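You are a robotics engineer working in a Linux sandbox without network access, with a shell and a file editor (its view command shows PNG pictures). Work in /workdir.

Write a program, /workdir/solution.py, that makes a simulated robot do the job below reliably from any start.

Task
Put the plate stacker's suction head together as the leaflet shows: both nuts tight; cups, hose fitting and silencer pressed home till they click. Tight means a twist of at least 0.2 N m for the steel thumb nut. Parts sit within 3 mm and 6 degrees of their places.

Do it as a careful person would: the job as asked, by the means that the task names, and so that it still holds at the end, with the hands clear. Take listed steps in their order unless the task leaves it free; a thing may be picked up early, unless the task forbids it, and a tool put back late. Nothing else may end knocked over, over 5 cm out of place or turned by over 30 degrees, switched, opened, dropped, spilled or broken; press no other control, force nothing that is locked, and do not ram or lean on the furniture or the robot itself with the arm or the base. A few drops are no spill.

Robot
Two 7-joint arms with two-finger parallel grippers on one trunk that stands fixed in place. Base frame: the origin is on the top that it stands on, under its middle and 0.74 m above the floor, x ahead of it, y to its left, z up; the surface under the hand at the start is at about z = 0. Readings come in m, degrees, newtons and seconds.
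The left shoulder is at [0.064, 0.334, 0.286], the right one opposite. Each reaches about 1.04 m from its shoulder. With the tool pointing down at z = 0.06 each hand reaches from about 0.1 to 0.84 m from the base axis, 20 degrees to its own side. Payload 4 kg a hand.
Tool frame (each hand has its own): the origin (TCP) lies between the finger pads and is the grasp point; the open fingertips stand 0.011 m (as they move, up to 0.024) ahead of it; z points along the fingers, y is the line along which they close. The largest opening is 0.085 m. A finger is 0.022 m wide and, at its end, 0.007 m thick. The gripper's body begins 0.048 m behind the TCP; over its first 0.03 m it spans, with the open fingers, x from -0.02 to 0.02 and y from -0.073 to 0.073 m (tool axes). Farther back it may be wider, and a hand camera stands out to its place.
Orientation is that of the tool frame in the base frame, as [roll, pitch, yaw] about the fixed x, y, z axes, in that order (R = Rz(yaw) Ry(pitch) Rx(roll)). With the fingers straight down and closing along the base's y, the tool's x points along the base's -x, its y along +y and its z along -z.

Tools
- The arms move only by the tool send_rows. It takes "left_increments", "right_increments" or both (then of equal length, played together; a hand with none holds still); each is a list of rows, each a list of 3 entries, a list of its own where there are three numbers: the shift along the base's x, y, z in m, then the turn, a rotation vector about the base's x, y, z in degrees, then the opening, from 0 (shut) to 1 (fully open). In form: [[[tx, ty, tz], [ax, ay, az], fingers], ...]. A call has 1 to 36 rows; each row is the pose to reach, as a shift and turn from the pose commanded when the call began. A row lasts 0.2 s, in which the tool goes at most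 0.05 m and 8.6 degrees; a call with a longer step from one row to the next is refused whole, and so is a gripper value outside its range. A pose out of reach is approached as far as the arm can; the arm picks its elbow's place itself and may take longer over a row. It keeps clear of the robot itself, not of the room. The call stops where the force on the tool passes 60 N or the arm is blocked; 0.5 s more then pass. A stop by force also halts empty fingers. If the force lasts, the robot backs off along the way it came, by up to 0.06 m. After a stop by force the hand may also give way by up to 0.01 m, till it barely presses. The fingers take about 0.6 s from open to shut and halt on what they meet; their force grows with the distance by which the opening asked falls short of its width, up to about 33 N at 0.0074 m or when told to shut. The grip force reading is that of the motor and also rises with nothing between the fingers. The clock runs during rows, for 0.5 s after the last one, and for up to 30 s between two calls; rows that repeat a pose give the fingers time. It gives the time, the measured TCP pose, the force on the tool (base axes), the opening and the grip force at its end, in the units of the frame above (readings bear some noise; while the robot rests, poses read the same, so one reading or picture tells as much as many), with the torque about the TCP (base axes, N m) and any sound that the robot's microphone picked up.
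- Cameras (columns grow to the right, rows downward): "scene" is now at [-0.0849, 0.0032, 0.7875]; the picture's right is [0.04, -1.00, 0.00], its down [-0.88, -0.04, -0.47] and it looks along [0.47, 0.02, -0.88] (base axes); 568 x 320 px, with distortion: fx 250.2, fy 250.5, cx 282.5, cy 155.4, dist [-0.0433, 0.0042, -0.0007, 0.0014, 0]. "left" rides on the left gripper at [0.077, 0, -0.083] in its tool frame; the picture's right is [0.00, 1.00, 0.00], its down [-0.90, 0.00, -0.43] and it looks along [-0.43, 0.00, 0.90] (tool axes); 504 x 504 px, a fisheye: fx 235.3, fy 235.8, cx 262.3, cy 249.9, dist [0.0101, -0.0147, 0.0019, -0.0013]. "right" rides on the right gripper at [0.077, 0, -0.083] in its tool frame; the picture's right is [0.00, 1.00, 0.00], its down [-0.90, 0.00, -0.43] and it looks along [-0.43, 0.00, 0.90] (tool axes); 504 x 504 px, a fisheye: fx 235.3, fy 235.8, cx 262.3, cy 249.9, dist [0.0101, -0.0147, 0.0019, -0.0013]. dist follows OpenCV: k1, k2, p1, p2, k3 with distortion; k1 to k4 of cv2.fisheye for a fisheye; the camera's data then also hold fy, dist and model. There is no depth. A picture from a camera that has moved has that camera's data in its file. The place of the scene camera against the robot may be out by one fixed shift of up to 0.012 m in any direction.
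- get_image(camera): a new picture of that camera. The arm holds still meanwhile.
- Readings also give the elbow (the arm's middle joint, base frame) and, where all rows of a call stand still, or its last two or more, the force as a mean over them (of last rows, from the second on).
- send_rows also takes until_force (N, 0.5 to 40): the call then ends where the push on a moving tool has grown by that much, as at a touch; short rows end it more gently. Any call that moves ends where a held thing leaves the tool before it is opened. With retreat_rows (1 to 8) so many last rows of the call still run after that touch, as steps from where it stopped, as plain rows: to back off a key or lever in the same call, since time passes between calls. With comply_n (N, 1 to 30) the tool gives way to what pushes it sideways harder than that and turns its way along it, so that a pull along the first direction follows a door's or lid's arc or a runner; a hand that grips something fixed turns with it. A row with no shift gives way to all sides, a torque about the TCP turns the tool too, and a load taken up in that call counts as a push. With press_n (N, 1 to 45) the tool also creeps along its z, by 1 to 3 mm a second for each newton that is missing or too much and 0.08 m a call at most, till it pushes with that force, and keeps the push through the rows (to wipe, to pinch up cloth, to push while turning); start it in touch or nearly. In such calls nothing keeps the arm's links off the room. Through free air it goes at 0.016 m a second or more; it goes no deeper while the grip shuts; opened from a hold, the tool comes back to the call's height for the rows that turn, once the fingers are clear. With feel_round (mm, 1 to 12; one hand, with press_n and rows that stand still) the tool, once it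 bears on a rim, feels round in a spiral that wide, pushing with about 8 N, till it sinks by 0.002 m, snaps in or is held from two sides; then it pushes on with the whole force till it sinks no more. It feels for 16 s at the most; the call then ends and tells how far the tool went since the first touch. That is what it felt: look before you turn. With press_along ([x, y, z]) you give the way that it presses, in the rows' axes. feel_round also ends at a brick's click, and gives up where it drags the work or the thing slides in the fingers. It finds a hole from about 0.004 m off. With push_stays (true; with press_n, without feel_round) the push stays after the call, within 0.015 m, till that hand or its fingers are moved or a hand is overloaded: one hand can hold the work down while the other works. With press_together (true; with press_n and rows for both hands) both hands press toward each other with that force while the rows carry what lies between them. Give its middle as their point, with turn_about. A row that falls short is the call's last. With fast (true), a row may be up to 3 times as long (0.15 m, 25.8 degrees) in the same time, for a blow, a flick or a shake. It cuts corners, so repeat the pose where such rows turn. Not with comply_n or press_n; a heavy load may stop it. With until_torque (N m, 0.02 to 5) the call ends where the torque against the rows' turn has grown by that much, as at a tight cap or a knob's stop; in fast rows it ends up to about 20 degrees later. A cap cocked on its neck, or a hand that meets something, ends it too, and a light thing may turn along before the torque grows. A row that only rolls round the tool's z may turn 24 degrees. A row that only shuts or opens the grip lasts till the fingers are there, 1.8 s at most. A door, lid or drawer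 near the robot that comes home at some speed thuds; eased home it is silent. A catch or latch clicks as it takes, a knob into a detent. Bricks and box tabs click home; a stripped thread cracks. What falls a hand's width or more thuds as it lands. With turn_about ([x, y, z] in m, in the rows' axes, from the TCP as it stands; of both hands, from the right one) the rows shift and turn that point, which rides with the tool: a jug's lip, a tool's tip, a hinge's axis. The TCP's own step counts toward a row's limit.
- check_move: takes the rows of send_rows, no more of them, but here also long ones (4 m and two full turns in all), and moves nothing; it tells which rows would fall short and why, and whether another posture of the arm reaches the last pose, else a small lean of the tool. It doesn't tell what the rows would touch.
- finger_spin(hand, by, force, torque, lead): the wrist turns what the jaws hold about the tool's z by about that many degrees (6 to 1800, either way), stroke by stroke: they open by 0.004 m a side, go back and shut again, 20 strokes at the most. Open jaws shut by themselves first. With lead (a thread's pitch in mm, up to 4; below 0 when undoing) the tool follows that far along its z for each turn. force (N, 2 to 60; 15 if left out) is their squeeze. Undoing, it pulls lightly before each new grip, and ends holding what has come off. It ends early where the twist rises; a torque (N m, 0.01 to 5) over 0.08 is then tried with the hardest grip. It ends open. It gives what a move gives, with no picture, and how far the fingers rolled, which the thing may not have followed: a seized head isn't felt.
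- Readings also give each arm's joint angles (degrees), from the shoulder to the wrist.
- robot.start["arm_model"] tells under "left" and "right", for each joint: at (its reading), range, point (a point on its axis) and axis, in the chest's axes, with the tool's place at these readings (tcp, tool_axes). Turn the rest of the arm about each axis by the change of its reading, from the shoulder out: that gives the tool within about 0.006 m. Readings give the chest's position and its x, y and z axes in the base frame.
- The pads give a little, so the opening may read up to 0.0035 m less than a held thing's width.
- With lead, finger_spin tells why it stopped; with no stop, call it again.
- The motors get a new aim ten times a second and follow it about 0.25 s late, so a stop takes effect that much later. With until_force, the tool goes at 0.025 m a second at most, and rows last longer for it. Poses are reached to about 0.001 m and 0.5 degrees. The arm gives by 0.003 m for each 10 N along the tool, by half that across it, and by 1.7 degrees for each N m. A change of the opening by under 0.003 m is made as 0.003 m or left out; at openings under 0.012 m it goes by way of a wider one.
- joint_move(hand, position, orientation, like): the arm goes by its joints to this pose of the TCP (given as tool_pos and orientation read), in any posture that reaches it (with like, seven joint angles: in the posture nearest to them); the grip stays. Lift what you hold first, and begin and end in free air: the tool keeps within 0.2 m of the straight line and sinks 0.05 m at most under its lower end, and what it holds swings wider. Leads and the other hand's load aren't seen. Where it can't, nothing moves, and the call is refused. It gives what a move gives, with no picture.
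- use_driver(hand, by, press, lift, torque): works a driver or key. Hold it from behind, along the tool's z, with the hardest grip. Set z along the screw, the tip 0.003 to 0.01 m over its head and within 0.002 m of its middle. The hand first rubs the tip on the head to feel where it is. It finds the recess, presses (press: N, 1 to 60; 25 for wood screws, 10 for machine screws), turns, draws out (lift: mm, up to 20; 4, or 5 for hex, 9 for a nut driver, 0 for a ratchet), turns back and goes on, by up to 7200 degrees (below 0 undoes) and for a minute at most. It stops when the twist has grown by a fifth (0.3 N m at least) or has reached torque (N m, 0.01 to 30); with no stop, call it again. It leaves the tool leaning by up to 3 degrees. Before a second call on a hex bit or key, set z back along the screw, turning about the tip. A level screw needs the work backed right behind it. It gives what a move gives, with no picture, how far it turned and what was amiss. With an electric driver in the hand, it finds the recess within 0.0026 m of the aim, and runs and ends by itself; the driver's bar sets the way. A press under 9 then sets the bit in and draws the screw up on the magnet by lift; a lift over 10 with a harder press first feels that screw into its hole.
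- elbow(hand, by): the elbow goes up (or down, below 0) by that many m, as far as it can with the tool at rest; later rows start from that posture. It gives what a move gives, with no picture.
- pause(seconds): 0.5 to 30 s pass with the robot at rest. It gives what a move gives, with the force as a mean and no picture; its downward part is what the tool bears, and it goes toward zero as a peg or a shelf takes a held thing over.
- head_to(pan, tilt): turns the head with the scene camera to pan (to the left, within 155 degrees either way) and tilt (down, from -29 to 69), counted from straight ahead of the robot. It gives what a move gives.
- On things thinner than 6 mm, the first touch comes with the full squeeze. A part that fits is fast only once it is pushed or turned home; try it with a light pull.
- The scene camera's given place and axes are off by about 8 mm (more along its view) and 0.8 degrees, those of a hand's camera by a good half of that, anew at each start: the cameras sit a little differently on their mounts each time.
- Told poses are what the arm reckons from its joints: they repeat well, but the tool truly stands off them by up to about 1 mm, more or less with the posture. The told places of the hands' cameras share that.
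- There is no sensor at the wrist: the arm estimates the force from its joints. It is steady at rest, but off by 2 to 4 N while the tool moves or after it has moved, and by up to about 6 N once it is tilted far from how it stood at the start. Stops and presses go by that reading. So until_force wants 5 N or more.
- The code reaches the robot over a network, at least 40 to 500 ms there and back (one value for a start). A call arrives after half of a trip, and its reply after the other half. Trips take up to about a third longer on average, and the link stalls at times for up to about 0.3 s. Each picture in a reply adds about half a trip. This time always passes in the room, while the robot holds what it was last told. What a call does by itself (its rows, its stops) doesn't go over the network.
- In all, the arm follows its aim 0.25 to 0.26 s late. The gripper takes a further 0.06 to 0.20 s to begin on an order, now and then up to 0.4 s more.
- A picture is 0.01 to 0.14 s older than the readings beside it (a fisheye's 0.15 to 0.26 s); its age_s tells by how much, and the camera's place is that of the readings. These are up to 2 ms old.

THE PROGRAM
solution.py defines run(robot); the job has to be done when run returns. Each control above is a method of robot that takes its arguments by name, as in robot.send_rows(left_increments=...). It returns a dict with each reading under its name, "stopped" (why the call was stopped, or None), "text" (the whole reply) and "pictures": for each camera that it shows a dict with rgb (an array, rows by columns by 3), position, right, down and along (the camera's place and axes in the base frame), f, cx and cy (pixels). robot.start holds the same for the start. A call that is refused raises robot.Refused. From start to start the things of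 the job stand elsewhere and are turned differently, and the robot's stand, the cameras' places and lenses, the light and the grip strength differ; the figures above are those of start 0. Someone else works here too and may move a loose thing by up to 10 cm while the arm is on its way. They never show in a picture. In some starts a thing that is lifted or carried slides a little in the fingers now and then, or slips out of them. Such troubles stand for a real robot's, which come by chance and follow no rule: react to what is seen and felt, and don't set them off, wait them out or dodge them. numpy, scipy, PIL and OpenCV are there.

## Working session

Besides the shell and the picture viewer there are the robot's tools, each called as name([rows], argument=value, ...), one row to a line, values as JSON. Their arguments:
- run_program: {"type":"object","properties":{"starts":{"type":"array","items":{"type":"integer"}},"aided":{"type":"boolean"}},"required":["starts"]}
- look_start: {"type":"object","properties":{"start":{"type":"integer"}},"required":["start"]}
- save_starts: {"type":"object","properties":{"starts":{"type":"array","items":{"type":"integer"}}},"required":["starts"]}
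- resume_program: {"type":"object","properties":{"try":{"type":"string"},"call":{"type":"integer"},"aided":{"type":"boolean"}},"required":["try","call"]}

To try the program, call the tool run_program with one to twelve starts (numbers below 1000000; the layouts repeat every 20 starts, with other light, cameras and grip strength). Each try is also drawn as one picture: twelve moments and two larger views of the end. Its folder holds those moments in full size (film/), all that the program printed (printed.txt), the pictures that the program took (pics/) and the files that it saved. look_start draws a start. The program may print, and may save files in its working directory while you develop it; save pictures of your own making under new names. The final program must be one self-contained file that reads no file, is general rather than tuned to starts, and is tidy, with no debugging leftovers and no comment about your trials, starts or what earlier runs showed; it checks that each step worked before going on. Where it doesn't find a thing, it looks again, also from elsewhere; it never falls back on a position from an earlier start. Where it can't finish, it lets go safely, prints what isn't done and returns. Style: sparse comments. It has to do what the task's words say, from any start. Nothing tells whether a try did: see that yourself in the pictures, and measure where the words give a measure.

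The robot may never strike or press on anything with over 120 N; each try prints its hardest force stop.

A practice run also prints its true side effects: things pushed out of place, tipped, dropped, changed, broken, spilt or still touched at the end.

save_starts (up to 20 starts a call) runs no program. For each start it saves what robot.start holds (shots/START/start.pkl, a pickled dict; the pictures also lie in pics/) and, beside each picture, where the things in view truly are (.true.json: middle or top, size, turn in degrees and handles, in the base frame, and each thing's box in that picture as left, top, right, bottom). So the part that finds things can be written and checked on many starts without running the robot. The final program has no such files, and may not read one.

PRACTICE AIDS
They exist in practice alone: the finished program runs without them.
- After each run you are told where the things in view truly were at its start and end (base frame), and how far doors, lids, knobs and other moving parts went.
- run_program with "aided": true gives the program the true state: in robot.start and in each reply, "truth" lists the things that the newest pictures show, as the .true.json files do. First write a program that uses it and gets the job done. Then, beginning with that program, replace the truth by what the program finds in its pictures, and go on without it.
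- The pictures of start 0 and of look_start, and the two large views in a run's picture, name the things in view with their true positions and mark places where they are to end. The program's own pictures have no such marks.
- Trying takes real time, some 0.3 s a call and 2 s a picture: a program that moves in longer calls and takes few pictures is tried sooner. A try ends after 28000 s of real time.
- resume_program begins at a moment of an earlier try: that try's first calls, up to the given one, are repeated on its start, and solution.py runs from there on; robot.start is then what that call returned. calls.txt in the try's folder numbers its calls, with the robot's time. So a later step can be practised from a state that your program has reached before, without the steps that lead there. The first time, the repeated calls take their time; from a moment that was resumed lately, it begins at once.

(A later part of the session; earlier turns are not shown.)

```bash
cd /workdir && wc -l src/*.py dev/*.py && cat src/a_geometry.py src/b_kinematics.py
```

```text
    78 src/a_geometry.py
    82 src/b_kinematics.py
   149 src/c_shapes.py
   153 src/d_camera.py
    86 src/e1_station.py
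   123 src/e2_parts.py
   286 src/e3_sight.py
    79 src/f_arm.py
   211 src/g_cell.py
    89 src/h_planner.py
    27 dev/base.py
    26 dev/colours.py
     8 dev/fake.py
    62 dev/fit1.py
    14 dev/fit2.py
    16 dev/fit3.py
    18 dev/fit4.py
    48 dev/geo.py
    15 dev/mont.py
    73 dev/phys2_main.py
    74 dev/phys3_main.py
    63 dev/phys_main.py
    20 dev/plane.py
    23 dev/side.py
    38 dev/simple.py
    28 dev/survey_main.py
    19 dev/sv.py
    40 dev/t_det.py
    17 dev/t_f.py
    10 dev/t_leaf.py
    12 dev/t_map.py
     8 dev/t_rough.py
  1995 total
"""Assembles the plate stacker's suction head in the order of its leaflet."""
import collections
import functools
import itertools

import cv2
import numpy as np
from scipy.optimize import least_squares
from scipy.spatial.transform import Rotation

MM = 1e-3
EX, EY, EZ = np.eye(3)
CAMERA_AT = np.array([0.077, 0.0, -0.083])
DOWN = np.diag([-1.0, 1.0, -1.0])


class Trouble(Exception):
    """A step did not work out; it may be tried again."""


def unit(v):
    v = np.asarray(v, float)
    return v / (np.linalg.norm(v, axis=-1, keepdims=True) + 1e-12)


def turn(vector):
    return Rotation.from_rotvec(vector).as_matrix()


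def about_z(degrees):
    return turn(np.radians(degrees) * EZ)


def rotvec(R):
    return Rotation.from_matrix(R).as_rotvec()


def angle(a, b):
    return float(np.degrees(np.arccos(np.clip(unit(a) @ unit(b), -1, 1))))


def attitude(yaw=0.0, tilt=0.0, side=0.0):
    """Tool axes: fingers down, the camera toward the robot; tilt swings the fingers away from the camera."""
    return about_z(yaw) @ turn(np.radians(side) * EX) @ turn(-np.radians(tilt) * EY) @ DOWN


def frame_of(axis):
    z = unit(axis)
    x = unit(np.cross(EY if abs(z[1]) < 0.9 else EX, z))
    return np.column_stack([x, np.cross(z, x), z])


class Pose:
    def __init__(self, p=(0, 0, 0), R=np.eye(3)):
        self.p, self.R = np.array(p, float), np.array(R, float)

    def __call__(self, points):
        return np.asarray(points, float) @ self.R.T + self.p

    def __mul__(self, other):
        return Pose(self(other.p), self.R @ other.R)

    def inv(self):
        return Pose(-self.p @ self.R, self.R.T)

    def local(self, points):
        return (np.asarray(points, float) - self.p) @ self.R

    def shifted(self, d):
        return Pose(self.p + d, self.R)

    def nudged(self, v):
        """Moved by a shift and a rotation vector in its own axes."""
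        return self * Pose(v[:3], turn(v[3:6]))

    @property
    def axis(self):
        return self.R[:, 2]


# ---------------------------------------------------------------- kinematics

def spin(k, a):
    """Rotations by the angles a about axis k (1 is y, 2 is z)."""
    i, j = (k + 1) % 3, (k + 2) % 3
    R = np.zeros(np.shape(a) + (3, 3))
    R[..., k, k] = 1
    R[..., i, i] = R[..., j, j] = np.cos(a)
    R[..., j, i] = np.sin(a)
    R[..., i, j] = -np.sin(a)
    return R


def wrap(a):
    return (a + np.pi) % (2 * np.pi) - np.pi


class Chain:
    """A shoulder-elbow-wrist arm whose joints turn about z, y, z, y, z, y, z when it stands upright."""
    AXES = (2, 1, 2, 1, 2, 1, 2)

    def __init__(self, model, chest):
        points = np.array(model['point'] + [model['tcp']])
        R, self.links, self.signs = np.eye(3), [], []
        for i, k in enumerate(self.AXES):
            axis = unit(model['axis'][i])
            self.signs.append(np.sign((R @ axis)[k]))
            R = R @ turn(-np.radians(model['at'][i]) * axis)
            self.links.append(R @ (points[i + 1] - points[i]))
        self.signs = np.array(self.signs)
        self.tool = np.diag(np.sign(np.diag(R @ np.array(model['tool_axes']).T)))
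        self.foot = points[0] + chest
        self.low, self.high = np.radians(model['range']).T

    def forward(self, q):
        """Joint points with the TCP last, joint axes and tool axes for joint angles of shape (n, 7)."""
        R, points, axes = np.eye(3), [np.tile(self.foot, (len(q), 1))], []
        for i, k in enumerate(self.AXES):
            R = R @ spin(k, self.signs[i] * q[:, i])
            axes.append(R[:, :, k] * self.signs[i])
            points.append(points[-1] + R @ self.links[i])
        return np.stack(points, 1), np.stack(axes, 1), R @ self.tool

    def pose(self, q):
        points, _, R = self.forward(q[None])
        return Pose(points[0, -1], R[0])

    def track(self, q, p, R, steps=4):
        """Least joint motion from q to the poses (p, R); also tells which were reached."""
        for _ in range(steps):
            points, axes, now = self.forward(q)
            miss = np.concatenate([p - points[:, -1], rotvec(R @ now.transpose(0, 2, 1))], 1)
            J = np.concatenate([np.cross(axes, points[:, -1:] - points[:, :-1]), axes], 2)
            dq = (J @ np.linalg.solve(J.transpose(0, 2, 1) @ J + 1e-5 * np.eye(6), miss[..., None]))[..., 0]
            q = q + np.clip(dq, -0.3, 0.3)
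        return q, np.abs(miss).max(1) < 1e-3

    def postures(self, p, R, swivels):
        """Joint angles of shape (poses, variants, 7) for a set of upper-arm rolls and both wrist flips."""
        upper, fore, hand = (sum(link[2] for link in self.links[i:i + 2]) for i in (1, 3, 5))
        reach = p - R[:, :, 2] * hand - self.foot - self.links[0][2] * EZ
        bend = np.arccos(np.clip(((reach ** 2).sum(1) - upper ** 2 - fore ** 2) / (2 * upper * fore), -1, 1))
        found = []
        for roll in np.radians(swivels):
            vx, vy = fore * np.sin(bend) * np.cos(roll), fore * np.sin(bend) * np.sin(roll)
            out = np.sqrt(np.maximum(reach[:, 0] ** 2 + reach[:, 1] ** 2 - vy ** 2, 1e-6))
            lean = np.arctan2(out, reach[:, 2]) - np.arctan2(vx, upper + fore * np.cos(bend))
            pan = np.arctan2(reach[:, 1], reach[:, 0]) - np.arctan2(vy, out)
            W = (spin(2, pan) @ spin(1, lean) @ spin(2, roll) @ spin(1, bend)).transpose(0, 2, 1) @ R @ self.tool
            for s in (1, -1):
                wrist = [np.arctan2(s * W[:, 1, 2], s * W[:, 0, 2]), s * np.arccos(np.clip(W[:, 2, 2], -1, 1)),
                         np.arctan2(s * W[:, 2, 1], -s * W[:, 2, 0])]
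                found.append(np.column_stack([pan, lean, np.full(len(p), roll), bend] + wrist) * self.signs)
        q = np.stack(found, 1)
        n = q.shape[1]
        q, reached = self.track(q.reshape(-1, 7), np.repeat(p, n, 0), np.repeat(R, n, 0))
        return wrap(q).reshape(-1, n, 7), reached.reshape(-1, n)

    def margins(self, q):
        return np.degrees(np.minimum(q - self.low, self.high - q))
```

```bash
cd /workdir && cat src/c_shapes.py src/d_camera.py
```

```text
# ---------------------------------------------------------------- shapes of the robot and the station

TABLE, STEEL, DARK, PLEATS, BRASS, BRONZE, BLUE, RED, SHADE, OTHER = range(10)


class Shape:
    """A box, or a cylinder about its z axis when round. A pad widens it for collision checks."""

    def __init__(self, pose, half, skin=OTHER, round=False, pad=0.0):
        self.pose, self.half, self.skin, self.round, self.pad = pose, np.array(half, float), skin, round, pad

    def placed(self, pose):
        return Shape(pose * self.pose, self.half, self.skin, self.round, self.pad)

    def distance(self, points):
        d = np.abs(self.pose.local(points))
        if self.round:
            d = np.stack([np.hypot(d[..., 0], d[..., 1]), d[..., 2]], -1) - self.half[1:]
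        else:
            d = d - self.half
        return np.linalg.norm(np.maximum(d, 0), axis=-1) + np.minimum(d.max(-1), 0) - self.pad

    def hit(self, origin, rays):
        """How far each ray runs before it meets the shape."""
        o, d = self.pose.local(origin), rays @ self.pose.R + 1e-12
        a, b = (-self.half - o) / d, (self.half - o) / d
        near, far = np.minimum(a, b).max(-1), np.maximum(a, b).min(-1)
        if self.round:
            k = d[..., 0] ** 2 + d[..., 1] ** 2
            mid = -(d[..., :2] @ o[:2]) / k
            span = mid ** 2 - (o[:2] @ o[:2] - self.half[0] ** 2) / k
            root = np.sqrt(np.maximum(span, 0))
            near, far = np.maximum(near, mid - root), np.minimum(far, mid + root)
        return np.where((near < far) & (near > 0), near, np.inf)

    def surface(self, spacing):
        counts = np.ceil(2 * self.half / spacing).astype(int) + 1
        grid = np.stack(np.meshgrid(*[np.linspace(-1, 1, n) for n in counts]), -1).reshape(-1, 3)
        grid = grid[np.abs(grid).max(1) == 1]
        if self.round:
            grid[:, :2] /= np.maximum(np.hypot(grid[:, :1], grid[:, 1:2]), 1)
        return self.pose(grid * self.half)


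def block(x, y, z, skin=OTHER, pad=0.0):
    """A box from its ranges in mm."""
    ranges = np.array([x, y, z]) * MM
    return Shape(Pose(ranges.mean(1)), np.ptp(ranges, axis=1) / 2, skin, pad=pad)


def rod(a, b, radius, skin=OTHER, pad=0.0):
    a, b = np.array(a, float), np.array(b, float)
    return Shape(Pose((a + b) / 2, frame_of(b - a)), [radius, radius, np.linalg.norm(b - a) / 2], skin, True, pad)


def clearance(shapes, points, radii=0.0, enough=0.03):
    """Least gap between the shapes and each set of spheres; points has the shape (sets, spheres, 3)."""
    radii = np.broadcast_to(radii, points.shape[:-1])
    gaps = np.full(points.shape[:-1], enough)
    low, high = points.min((0, 1)), points.max((0, 1))
    for shape in shapes:
        reach = np.abs(shape.pose.R) @ shape.half + shape.pad + enough
        a, b = shape.pose.p - reach, shape.pose.p + reach
        if (a > high + radii.max()).any() or (b < low - radii.max()).any():
            continue
        near = (points[..., 2] - radii < b[2]) & (points[..., 1] + radii > a[1]) & (points[..., 1] - radii < b[1])
        gaps[near] = np.minimum(gaps[near], shape.distance(points[near]) - radii[near])
    return gaps.min(-1)


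def fingertip(width):
    """How far the fingertips stand ahead of the TCP."""
    return np.sqrt(0.0575 ** 2 - (width / 2 - 0.0057) ** 2) - 0.033


def gripper_shapes(width):
    """The pads first, then the linkage and the palm, in tool axes."""
    h, tip = width / 2 / MM, fingertip(width) / MM
    swing = 0.8 * (1 - h / 42.5) - 0.13
    crank = (30.6 + 31.8 * np.cos(swing), -83 + 31.8 * np.sin(swing))
    pads = [block((-11, 11), (h, h + 7), (tip - 38, tip)), block((-9, 9), (h + 7, h + 12.5), (tip - 38, tip - 6))]
    links = [block((-14, 14), (h + 1, h + 16), (tip - 52, tip - 38))]
    knee = (h + 25.5, tip - 50.5)
    for a, b, wide in (((13.2, -77), (h + 7.5, tip - 44), 19.5), (crank, knee, 18), ((h + 9, tip - 41), knee, 14)):
        a, b = np.array([0, *a]) * MM, np.array([0, *b]) * MM
        along = unit(b - a)
        pose = Pose((a + b) / 2, np.column_stack([EX, np.cross(along, EX), along]))
        links.append(Shape(pose, [wide * MM, 0.0065, np.linalg.norm(b - a) / 2 + 0.004]))
    half_turn = Pose(R=about_z(180))
    return (pads + [s.placed(half_turn) for s in pads],
            links + [s.placed(half_turn) for s in links] + [block((-20, 20), (-25, 25), (-100, -48))])


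@functools.lru_cache(64)
def gripper_spheres(width):
    pads, links = gripper_shapes(width)
    groups = [(s.surface(0.0056), 0.0) for s in pads] + [(s.surface(0.014), 0.002) for s in links]
    groups += [([(0, y, -0.082) for y in (-0.028, 0.028)], 0.022),
               ([(0, 0, z) for z in np.arange(-0.118, -0.31, -0.022)], 0.042),
               ([(0.084, 0, -0.1)], 0.028), ([(0.053, 0, -0.112)], 0.02),
               ([(0.056, y, -0.158) for y in (-0.03, 0, 0.03)], 0.027)]
    return np.vstack([g for g, _ in groups]), np.concatenate([np.full(len(g), r) for g, r in groups])


def limb_spheres(points):
    """Spheres along the upper arm and the forearm, from joint points of shape (n, 8, 3)."""
    upper, fore = np.linspace(0.35, 1, 8)[:, None], np.linspace(0.1, 1, 9)[:, None]
    centres = [points[:, 1:2] * (1 - upper) + points[:, 3:4] * upper, points[:, 3:4] * (1 - fore) + points[:, 5:6] * fore]
    return np.concatenate(centres, 1), np.r_[np.full(8, 0.06), np.linspace(0.06, 0.05, 9)]


POST = [rod((0, 0, 0), (0, 0, 0.09), 0.055, pad=0.003), block((-130, 66), (-28, 28), (88, 107), pad=0.004),
        rod((0, 0, 0.1), (-0.11, 0, 0.8), 0.03, pad=0.01)]

# The station in its own frame: the origin is on the table under the middle of the manifold bar.
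BAR_TOP = 0.052
PLATE_SEAT = 0.067
PLATE_TOP = 0.073
STUD_TOP = 0.0855
BORES = [(x, y) for x in (0.017, -0.017) for y in (0.036, -0.036)]
STUDS = [(0.0, 0.078), (0.0, -0.078)]
AIR_IN, EXHAUST = (0.0, 0.119), (0.0, -0.119)
PLATE_REST = Pose((0.1, 0.26, 0.012), about_z(90))
STEM_RACK = [(0.004, 0.217 + 0.042 * k, 0.006) for k in range(4)]
TABLE_TOP = block((-360, 460), (-620, 620), (-100, 0), TABLE)
FIXTURES = [
    TABLE_TOP,
    block((-400, 480), (620, 2000), (-100, 10)),
    block((475, 600), (-2000, 2000), (-100, 1500)),
    block((-52, 52), (-150, 150), (0, 8), BLUE),
    block((-32, 32), (-135, 135), (8, 52), STEEL),
    block((-64, 24), (196, 364), (0, 32), STEEL), block((-64, 24), (184, 376), (0, 4), STEEL),
    block((-64, 24), (-364, -196), (0, 20), STEEL), block((-64, 24), (-376, -184), (0, 4), STEEL),
    block((68, 132), (200, 208), (0, 12), STEEL), block((68, 132), (312, 320), (0, 12), STEEL),
    block((90, 110), (208, 312), (0, 4), STEEL),
    block((-32, -14), (99, 135), (51, 52.1)), block((-32, -14), (-135, -99), (51, 52.1)),
    *[block((-44, 44), (y - 14, y + 14), (8, 38), BLUE) for y in (-99, 99)],
    *[rod((-0.049, y, 0.023), (0.049, y, 0.023), 0.005, STEEL) for y in (-0.099, 0.099)],
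    *[rod((x, y, BAR_TOP), (x, y, top), r, STEEL) for x, y in STUDS for top, r in ((PLATE_SEAT, 0.008), (STUD_TOP, 0.004))],
]


def leaflet_shapes(pose, spare=0.0):
    """The leaflet and the stand behind it; pose is the middle of its lower edge."""
    face = pose * Pose(R=turn(np.radians(30) * EY))
    half = 210 + spare / MM
    return [block((0, 150), (-half, half), (0, 300), pad=0.006 + spare).placed(face)]


# ---------------------------------------------------------------- pictures

def camera_pose(picture):
    u, _, vt = np.linalg.svd(np.column_stack([picture['right'], picture['down'], picture['along']]))
    return Pose(picture['position'], u @ vt)


def sample(image, uv):
    flat = np.asarray(uv, np.float32).reshape(-1, 2)
    grid = np.zeros((len(flat) // 1024 * 1024 + 1024, 2), np.float32)
    grid[:len(flat)] = flat
    values = cv2.remap(image, grid.reshape(-1, 1024, 2), None, cv2.INTER_LINEAR)
    return values.reshape((-1,) + image.shape[2:])[:len(flat)].reshape(np.shape(uv)[:-1] + image.shape[2:])


class View:
    """A picture with the pose of its camera; for a hand's camera also the tool's pose and opening."""

    def __init__(self, picture, cam, tool=None, width=0.0, robot=()):
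        self.cam, self.tool, self.width, self.robot = cam, tool, width, list(robot)
        self.rgb = cv2.GaussianBlur(np.asarray(picture['rgb'], np.float32), (0, 0), 0.6)
        self.f = np.array([picture['f'], picture.get('fy', picture['f'])])
        self.centre = np.array([picture['cx'], picture['cy']])
        self.k = np.array(picture.get('dist', np.zeros(5)), float)
        self.fisheye = picture.get('model') == 'fisheye'

    def bend(self, theta):
        t, k = theta ** 2, self.k
        return 1 + t * (k[0] + t * (k[1] + t * (k[2] + t * k[3])))

    def project(self, points, cam=None):
        q = (cam or self.cam).local(points)
        if self.fisheye:
            r = np.hypot(q[..., :1], q[..., 1:2]) + 1e-12
            theta = np.minimum(np.arctan2(r, q[..., 2:]), 1.5)
            return q[..., :2] / r * theta * self.bend(theta) * self.f + self.centre
        xy = np.clip(q[..., :2] / np.maximum(q[..., 2:], 1e-3), -2, 2)
        r2 = (xy ** 2).sum(-1, keepdims=True)
        return xy * (1 + r2 * (self.k[0] + r2 * self.k[1])) * self.f + self.centre

    def rays(self, uv):
        xy = (np.asarray(uv, float) - self.centre) / self.f
        r = theta = np.linalg.norm(xy, axis=-1, keepdims=True) + 1e-12
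        for _ in range(4):
            theta = r / self.bend(theta)
        return np.concatenate([xy / r * np.sin(theta), np.cos(theta)], -1) @ self.cam.R.T

    def inside(self, uv, margin=6):
        size = np.array(self.rgb.shape[1::-1])
        framed = ((uv > margin) & (uv < size - margin)).all(-1)
        return framed & (np.linalg.norm(uv - self.centre, axis=-1) < 250 - margin) if self.fisheye else framed

    def in_sight(self, points, shapes, slack=0.0015):
        """Which points show in the picture with neither the robot nor one of the shapes before them."""
        away = points - self.cam.p
        far = np.linalg.norm(away, axis=-1)
        seen = self.inside(self.project(points))
        for shape in self.robot + list(shapes):
            seen &= shape.hit(self.cam.p, away / far[..., None]) > far - slack
        return seen

    def normals(self, points, tangents):
        uv = self.project(points)
        along = unit(self.project(points + 1e-4 * tangents) - uv)
        return uv, along[:, ::-1] * (1, -1)

    def steps(self, uv, normal, offsets):
        """Colour change per pixel across a line, at offsets along its normal."""
        along = normal[:, ::-1] * (-1, 1)
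        at = uv[:, None] + offsets[:, None] * normal[:, None]
        change = sum(sample(self.rgb, at + 0.6 * normal[:, None] + s * along[:, None])
                     - sample(self.rgb, at - 0.6 * normal[:, None] + s * along[:, None]) for s in (-0.8, 0, 0.8))
        return np.linalg.norm(change, axis=-1) / 3.6

    def edges(self, points, tangents, reach):
        """The picture's edge next to each point of an outline: its pixel, its normal and whether there is one."""
        uv, normal = self.normals(points, tangents)
        offsets = np.arange(-reach - 0.5, reach + 0.6, 0.25)
        g = self.steps(uv, normal, offsets)
        peak = (g[:, 1:-1] >= g[:, :-2]) & (g[:, 1:-1] > g[:, 2:])
        worth = peak * np.sqrt(g[:, 1:-1]) * np.exp(-0.7 * (offsets[1:-1] / reach) ** 2)
        i, k = np.arange(len(g)), worth.argmax(1) + 1
        a, b, c = g[i, k - 1], g[i, k], g[i, k + 1]
        offset = offsets[k] + 0.125 * np.clip((a - c) / (a - 2 * b + c - 1e-9), -1, 1)
        return uv + offset[:, None] * normal, normal, (worth.max(1) > 0) & (b > 4)


def circle(centre, radius, n):
    a = (np.arange(n) + 0.5) * 2 * np.pi / n
    return np.c_[radius * np.cos(a), radius * np.sin(a), 0 * a] + centre, np.c_[-np.sin(a), np.cos(a), 0 * a]


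def stroke(a, b, n):
    a, b = np.array(a, float), np.array(b, float)
    return a + (np.arange(n)[:, None] + 0.5) / n * (b - a), np.tile(unit(b - a), (n, 1))


def rectangle(hx, hy, z, spacing=0.008):
    corners = np.array([(-hx, -hy, z), (hx, -hy, z), (hx, hy, z), (-hx, hy, z)])
    return [stroke(a, b, int(np.linalg.norm(b - a) / spacing)) for a, b in zip(corners, np.roll(corners, -1, 0))]


def joined(curves):
    return np.vstack([c[0] for c in curves]), np.vstack([c[1] for c in curves])


def bar_outline(bores=True):
    curves = rectangle(0.03175, 0.135, BAR_TOP) + rectangle(0.052, 0.15, 0.0078, 0.012)
    curves += [circle((x, y, BAR_TOP), 0.00525, 16) for x, y in (AIR_IN, EXHAUST)]
    if bores:
        curves += [circle((0, 0, BAR_TOP), 0.0114, 28)] + [circle((x, y, BAR_TOP), 0.00837, 20) for x, y in BORES]
    return joined(curves)


def fit_edges(views, place, outlines, start, spread, reaches=(3, 2, 1.5), prior=None):
    """Fits parameters so that the outlines fall on the pictures' edges.

    place(v, i) gives the outline's pose and the camera's pose for view i, outlines(v, i) its visible points and
    tangents. spread holds the parameters' standard deviations about prior. Returns them and the share that fits.
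    """
    v, spread = np.array(start, float), np.array(spread, float)
    prior = v.copy() if prior is None else prior
    share = 0.0
    for reach in reaches:
        matches, total = [], 0
        for i, view in enumerate(views):
            pose, cam = place(v, i)
            points, tangents = outlines(v, i)
            if len(points):
                seen = view.cam * cam.inv() * pose
                uv, normal, found = view.edges(seen(points), tangents @ seen.R.T, reach)
                matches.append((i, points[found], uv[found], normal[found]))
                total += len(points)
        if sum(len(m[1]) for m in matches) < 8:
            return v, 0.0

        def misses(u):
            gaps = []
            for i, points, uv, normal in matches:
                pose, cam = place(u, i)
                gaps.append(((views[i].project(pose(points), cam) - uv) * normal).sum(1))
            return np.concatenate(gaps)

        scale = max(0.35, reach / 4)
        for _ in range(3):
            r = misses(v)
            J = np.column_stack([(misses(v + 1e-6 * e) - r) / 1e-6 for e in np.eye(len(v))])
            weight = 1 / (1 + (r / scale) ** 2) / 0.7 ** 2
            v = v - np.linalg.solve((J.T * weight) @ J + np.diag(spread ** -2), (J.T * weight) @ r + (v - prior) / spread ** 2)
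        share = (np.abs(misses(v)) < 0.8).sum() / total
    return v, share
```

```bash
cd /workdir && cat src/e1_station.py src/e2_parts.py
```

```text
# ---------------------------------------------------------------- finding the station

def rough_station(view):
    """Matches the blue plate, the grey bar on it and the table around it in a top view of the scene picture."""
    cell = 0.004
    x, y = np.meshgrid(np.arange(-0.1, 0.8, cell), np.arange(-0.8, 0.8, cell), indexing='ij')
    layers = []
    for z in (0.008, BAR_TOP):
        rgb = sample(view.rgb, view.project(np.stack([x, y, np.full_like(x, z)], -1))) + 8
        layers.append(np.log(rgb[..., 2] / rgb[..., 0]))
    table = np.median(layers[0][(np.abs(x - 0.25) < 0.2) & (np.abs(y) < 0.35)])
    low, high = (layer - table for layer in layers)
    blue, plain, grey = low > 0.8, np.abs(low) < 0.12, (high > 0.15) & (high < 0.7)
    u, v = np.meshgrid(np.arange(-50, 51) * cell, np.arange(-50, 51) * cell, indexing='ij')
    best, found = 1.6, None
    for yaw in range(-30, 31, 2):
        a, b, _ = np.moveaxis(np.stack([u, v, 0 * u], -1) @ about_z(yaw), -1, 0)
        zones = ((blue, (a > -0.052) & (a < -0.032) & (np.abs(b) < 0.15)),
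                 (grey, (np.abs(a) < 0.03) & (np.abs(b) < 0.135)),
                 (plain, ((a > -0.075) & (a < -0.056) & (np.abs(b) < 0.15))
                  | ((np.abs(a + 0.01) < 0.05) & (np.abs(np.abs(b) - 0.165) < 0.012))))
        shares = [cv2.filter2D(mask.astype(np.float32), -1, np.float32(zone / zone.sum())) for mask, zone in zones]
        score = np.where(shares[0] > 0.4, sum(shares), 0)
        i = np.unravel_index(score.argmax(), score.shape)
        if score[i] > best:
            best, found = score[i], Pose((x[i], y[i], 0), about_z(yaw))
    return found


def match_outline(view, pose, outline, shifts, yaws):
    """The pose, among shifted and turned ones, whose outline lies on the strongest edges."""
    points, tangents = outline
    best, found = -1.0, pose
    for yaw in yaws:
        turned = Pose(pose.p, about_z(yaw) @ pose.R)
        world = turned(points)
        _, normal = view.normals(world, tangents @ turned.R.T)
        uv = view.project(world + shifts[:, None])
        change = np.linalg.norm(sample(view.rgb, uv + 1.5 * normal) - sample(view.rgb, uv - 1.5 * normal), axis=-1)
        score = (np.minimum(change, 50) * view.inside(uv)).mean(1)
        if score.max() > best:
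            best, found = score.max(), turned.shifted(shifts[score.argmax()])
    return found


def grid(reach, step, heights=(0.0,)):
    side = np.arange(-reach, reach + step / 2, step)
    return np.array(list(itertools.product(side, side, heights)))


def station_edges(view, pose, outline, shapes=()):
    points, tangents = outline
    seen = view.in_sight(pose(points), [s.placed(pose) for s in FIXTURES] + list(shapes))
    return points[seen], tangents[seen]


def fit_mount(views, mount, station):
    """The camera's pose on the hand and the bar's pose that agree best with all views."""
    outline = bar_outline()
    bar = match_outline(views[0], station, outline, grid(0.045, 0.0018), np.arange(-4, 4.1, 1))
    loose = []
    for view in views:
        rough = match_outline(view, bar, outline, grid(0.015, 0.0015, (-0.006, -0.002, 0.002, 0.006)), (-1, 0, 1))
        visible = station_edges(view, rough, outline)
        v, _ = fit_edges([view], lambda v, i: (rough.nudged(v), view.cam), lambda v, i: visible, np.zeros(6),
                         [0.01] * 3 + [0.02] * 3, (4, 3, 2))
        loose.append(rough.nudged(v))

    def place(v, i):
        return Pose(bar.p + v[6:9], turn(v[9] * EZ) @ bar.R), views[i].tool.shifted(v[10 + 3 * i:13 + 3 * i]) * mount.nudged(v)

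    def disagreement(v):
        corners = np.array([(x, y, BAR_TOP) for x in (-0.03, 0.03) for y in (-0.1, 0.1)])
        gaps = [cam.local(pose(corners)) - view.cam.local(seen(corners))
                for (pose, cam), view, seen in zip((place(v, i) for i in range(len(views))), views, loose)]
        return np.r_[np.ravel(gaps) / 0.0005, (v - prior) / spread]

    spread = np.array([0.006] * 3 + [0.012] * 3 + [0.02, 0.02, 0.0007, 0.1] + [0.0002] * 3 * len(views))
    prior = np.zeros(len(spread))
    prior[8] = -bar.p[2]
    v = least_squares(disagreement, prior, x_scale=spread, loss='soft_l1').x
    visible = [station_edges(view, seen, outline) for view, seen in zip(views, loose)]
    v, share = fit_edges(views, place, lambda v, i: visible[i], v, spread, (2.5, 1.5, 1.5), prior)
    return mount.nudged(v), place(v, 0)[0], share


# ---------------------------------------------------------------- the parts

class Grasp:
    """The tool's pose in a part's frame, with the middle of the part's grip zone at (x, depth) on the pads."""

    def __init__(self, kind, tilt, x, depth):
        R, tip = attitude(0, tilt), fingertip(kind.width)
        self.tilt, self.tool = tilt, Pose(kind.zone.mean() * EZ - R @ (x, 0, tip - depth), R)
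        line = self.tool.local(np.linspace(*kind.zone, 40)[:, None] * EZ)
        self.contact = ((np.abs(line[:, 0]) < 0.0105) & (line[:, 2] < tip - 0.0005)).mean() * np.ptp(kind.zone)
        side = kind.width / 2 + 0.007
        self.corners = self.tool([(a, b, tip) for a in (-0.011, 0.011) for b in (-side, side)])
        self.low = self.corners[:, 2].min()
        self.short = max(0.0, kind.sunk + 0.0012 - self.low)
        self.cost = ((tilt / 40) ** 2 * (1 if tilt > 0 else 1.6) + abs(tilt) / 60 + self.short / 0.01 + abs(x) / 0.02
                     + 2 * (1 - min(1.0, self.contact / min(np.ptp(kind.zone) - 0.002, 0.018))) + 0.01 * (depth / 0.01))


class Kind:
    """A turned part. Its outline lists (radius, height, skin up to the next point) in mm from foot to top.

    The pads take it between the heights of zone and stay above floor; in its seat it is sunk that deep.
    """
    rolls = range(0, 360, 15)

    def __init__(self, name, count, outline, zone, width, sunk=0, floor=-99, bore=0):
        self.name, self.count, self.zone, self.width = name, count, np.array(zone) * MM, width * MM
        self.sunk, self.floor, self.bore = sunk * MM, floor * MM, bore * MM
        self.outline = np.array(outline)[:, :2] * MM
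        self.radius, self.length = self.outline.max(0)
        self.sections = [(a, b, point[2]) for a, b, point in zip(self.outline, self.outline[1:], outline) if b[1] > a[1]]
        self.body = [rod(a[1] * EZ, b[1] * EZ, max(a[0], b[0]), skin) for a, b, skin in self.sections]
        self.core = [rod(a[1] * EZ, b[1] * EZ, min(a[0], b[0]) - 0.0002) for a, b, _ in self.sections]
        self.pieces = np.array([np.vstack([circle(z * EZ, r, 16)[0] for r, z in (a, b)]) for a, b, _ in self.sections])

    def rests(self):
        """The ways it can rest on a level top, as poses about its middle."""
        r, z = self.outline.T
        centre = np.average([s.pose.p[2] for s in self.body], weights=[s.half.prod() for s in self.body])
        pitch = min(np.radians(np.arange(-25, 25.1, 0.5)), key=lambda a: (r * np.cos(a) - (z - centre) * np.sin(a)).max())
        axes = [EZ, -EZ][:1 + (self is not NUT)]
        axes += [about_z(yaw) @ (np.cos(pitch), 0, np.sin(pitch)) for yaw in range(0, 360, 15)]
        return [self.resting(frame_of(axis)) for axis in axes]

    def resting(self, R):
        pose = Pose(-R[:, 2] * self.length / 2, R)
        r, z = self.outline.T
        return pose.shifted(-(pose.p[2] + z * R[2, 2] - r * np.hypot(*R[:2, 2])).min() * EZ)

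    def edges(self, eye):
        """Rims and side outlines as seen from eye, in the part's own frame."""
        curves = [circle(z * EZ, r, int(r / 0.0003)) for r, z in self.outline]
        curves += [circle(z * EZ, self.bore, 14) for z in (0, self.length) if self.bore]
        for (r0, z0), (r1, z1), _ in self.sections:
            cosine = (r0 + (r1 - r0) / (z1 - z0) * (eye[2] - z0)) / np.hypot(*eye[:2])
            for side in (1, -1) if abs(cosine) < 0.9 and z1 - z0 > 0.003 else ():
                out = turn(side * np.arccos(cosine) * EZ) @ unit(eye * (1, 1, 0))
                curves.append(stroke(r0 * out + z0 * EZ, r1 * out + z1 * EZ, int((z1 - z0) / 0.0015)))
        return joined(curves)

    @functools.cache
    def grasps(self, tilt):
        offsets = itertools.product(np.arange(-10, 11, 2) * MM, np.arange(0, 15) * MM)
        found = [Grasp(self, tilt, *offset) for offset in offsets]
        enough = min(0.008, 0.75 * np.ptp(self.zone))
        return sorted((g for g in found if g.contact > enough and g.low > self.floor and g.short <= max(0.6 * self.sunk, 0)),
                      key=lambda g: g.cost)


class Plate(Kind):
    rolls = (0, 180)

    def __init__(self):
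        super().__init__('keeper plate', 1, [(28, 0, STEEL), (28, 6, STEEL)], zone=(0, 6), width=56, sunk=-8)
        self.body = self.core = [block((-94, 94), (-28, 28), (0, 6), DARK)]
        self.pieces = np.array([block((x, x + 47), (-28, 28), (0, 6)).surface(1) for x in range(-94, 94, 47)])
        self.sections = self.sections * len(self.pieces)

    def rests(self):
        return [Pose(R=about_z(yaw)) for yaw in range(0, 180, 5)]

    def edges(self, eye):
        top = self.length * (eye[2] > 0)
        holes = [circle((y, x, top), r, 18) for places, r in ((BORES, 0.00575), (STUDS, 0.0045)) for x, y in places]
        return joined(rectangle(0.094, 0.028, top, 0.004) + holes)


FILTER = Kind('dust filter', 1, [(9.5, 0, DARK), (11, 2, DARK), (11, 4, PLEATS), (11, 28, DARK), (11, 38, DARK)],
              zone=(26, 38), width=22, sunk=24)
BUSH = Kind('guide bush', 4, [(8, 0, BRASS), (8, 23, BRASS), (11, 23, BRASS), (11, 32, BRASS)],
            zone=(23, 32), width=22, sunk=23, bore=4.4)
STEM = Kind('plunger stem', 4, [(4, 0, STEEL), (4, 26, STEEL), (8, 26, STEEL), (8, 30, STEEL), (5, 30, STEEL), (5, 55, STEEL),
                                (3.25, 55, STEEL), (3.25, 65, STEEL)], zone=(33, 55), width=10, sunk=26, floor=32)
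NUT = Kind('thumb nut', 2, [(12.7, 0, STEEL), (12.7, 15, STEEL)], zone=(3, 15), width=25, bore=4)
CUP = Kind('suction cup', 4, [(8, 0, RED), (8, 9, RED), (12, 13, RED), (10, 17, RED), (14, 22, RED)], zone=(12, 22), width=28)
FITTING = Kind('hose fitting', 1, [(5, 0, STEEL), (5, 12.5, STEEL), (7.5, 12.5, STEEL), (7.5, 21, BLUE), (8.3, 21, BLUE),
                                   (8.3, 37, BLUE)], zone=(21, 37), width=16.6, sunk=12.5)
SILENCER = Kind('silencer', 1, [(5, 0, BRASS), (5, 12.5, BRASS), (8, 12.5, BRASS), (8, 24, BRONZE), (7.5, 24, BRONZE),
                                (4.5, 44, BRONZE)], zone=(12.5, 24), width=16, sunk=12.5)
PLATE = Plate()
ALIKE = [[BUSH, SILENCER], [NUT, FILTER, STEM], [CUP], [FITTING], [PLATE]]


class Part:
    """Its pose has the origin at the middle of the foot and z toward the top."""

    def __init__(self, kind, pose, sure=False):
        self.kind, self.pose, self.sure = kind, pose, sure
        self.range, self.fitted = np.inf, False

    @property
    def middle(self):
        return self.pose(self.kind.length / 2 * EZ)

    def shapes(self):
        return [shape.placed(self.pose) for shape in self.kind.body]

    def moved(self, v):
        """The pose after a shift and a turn about the part's middle."""
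        R = turn(v[3:6])
        return Pose(self.middle + v[:3] + R @ (self.pose.p - self.middle), R @ self.pose.R)
```

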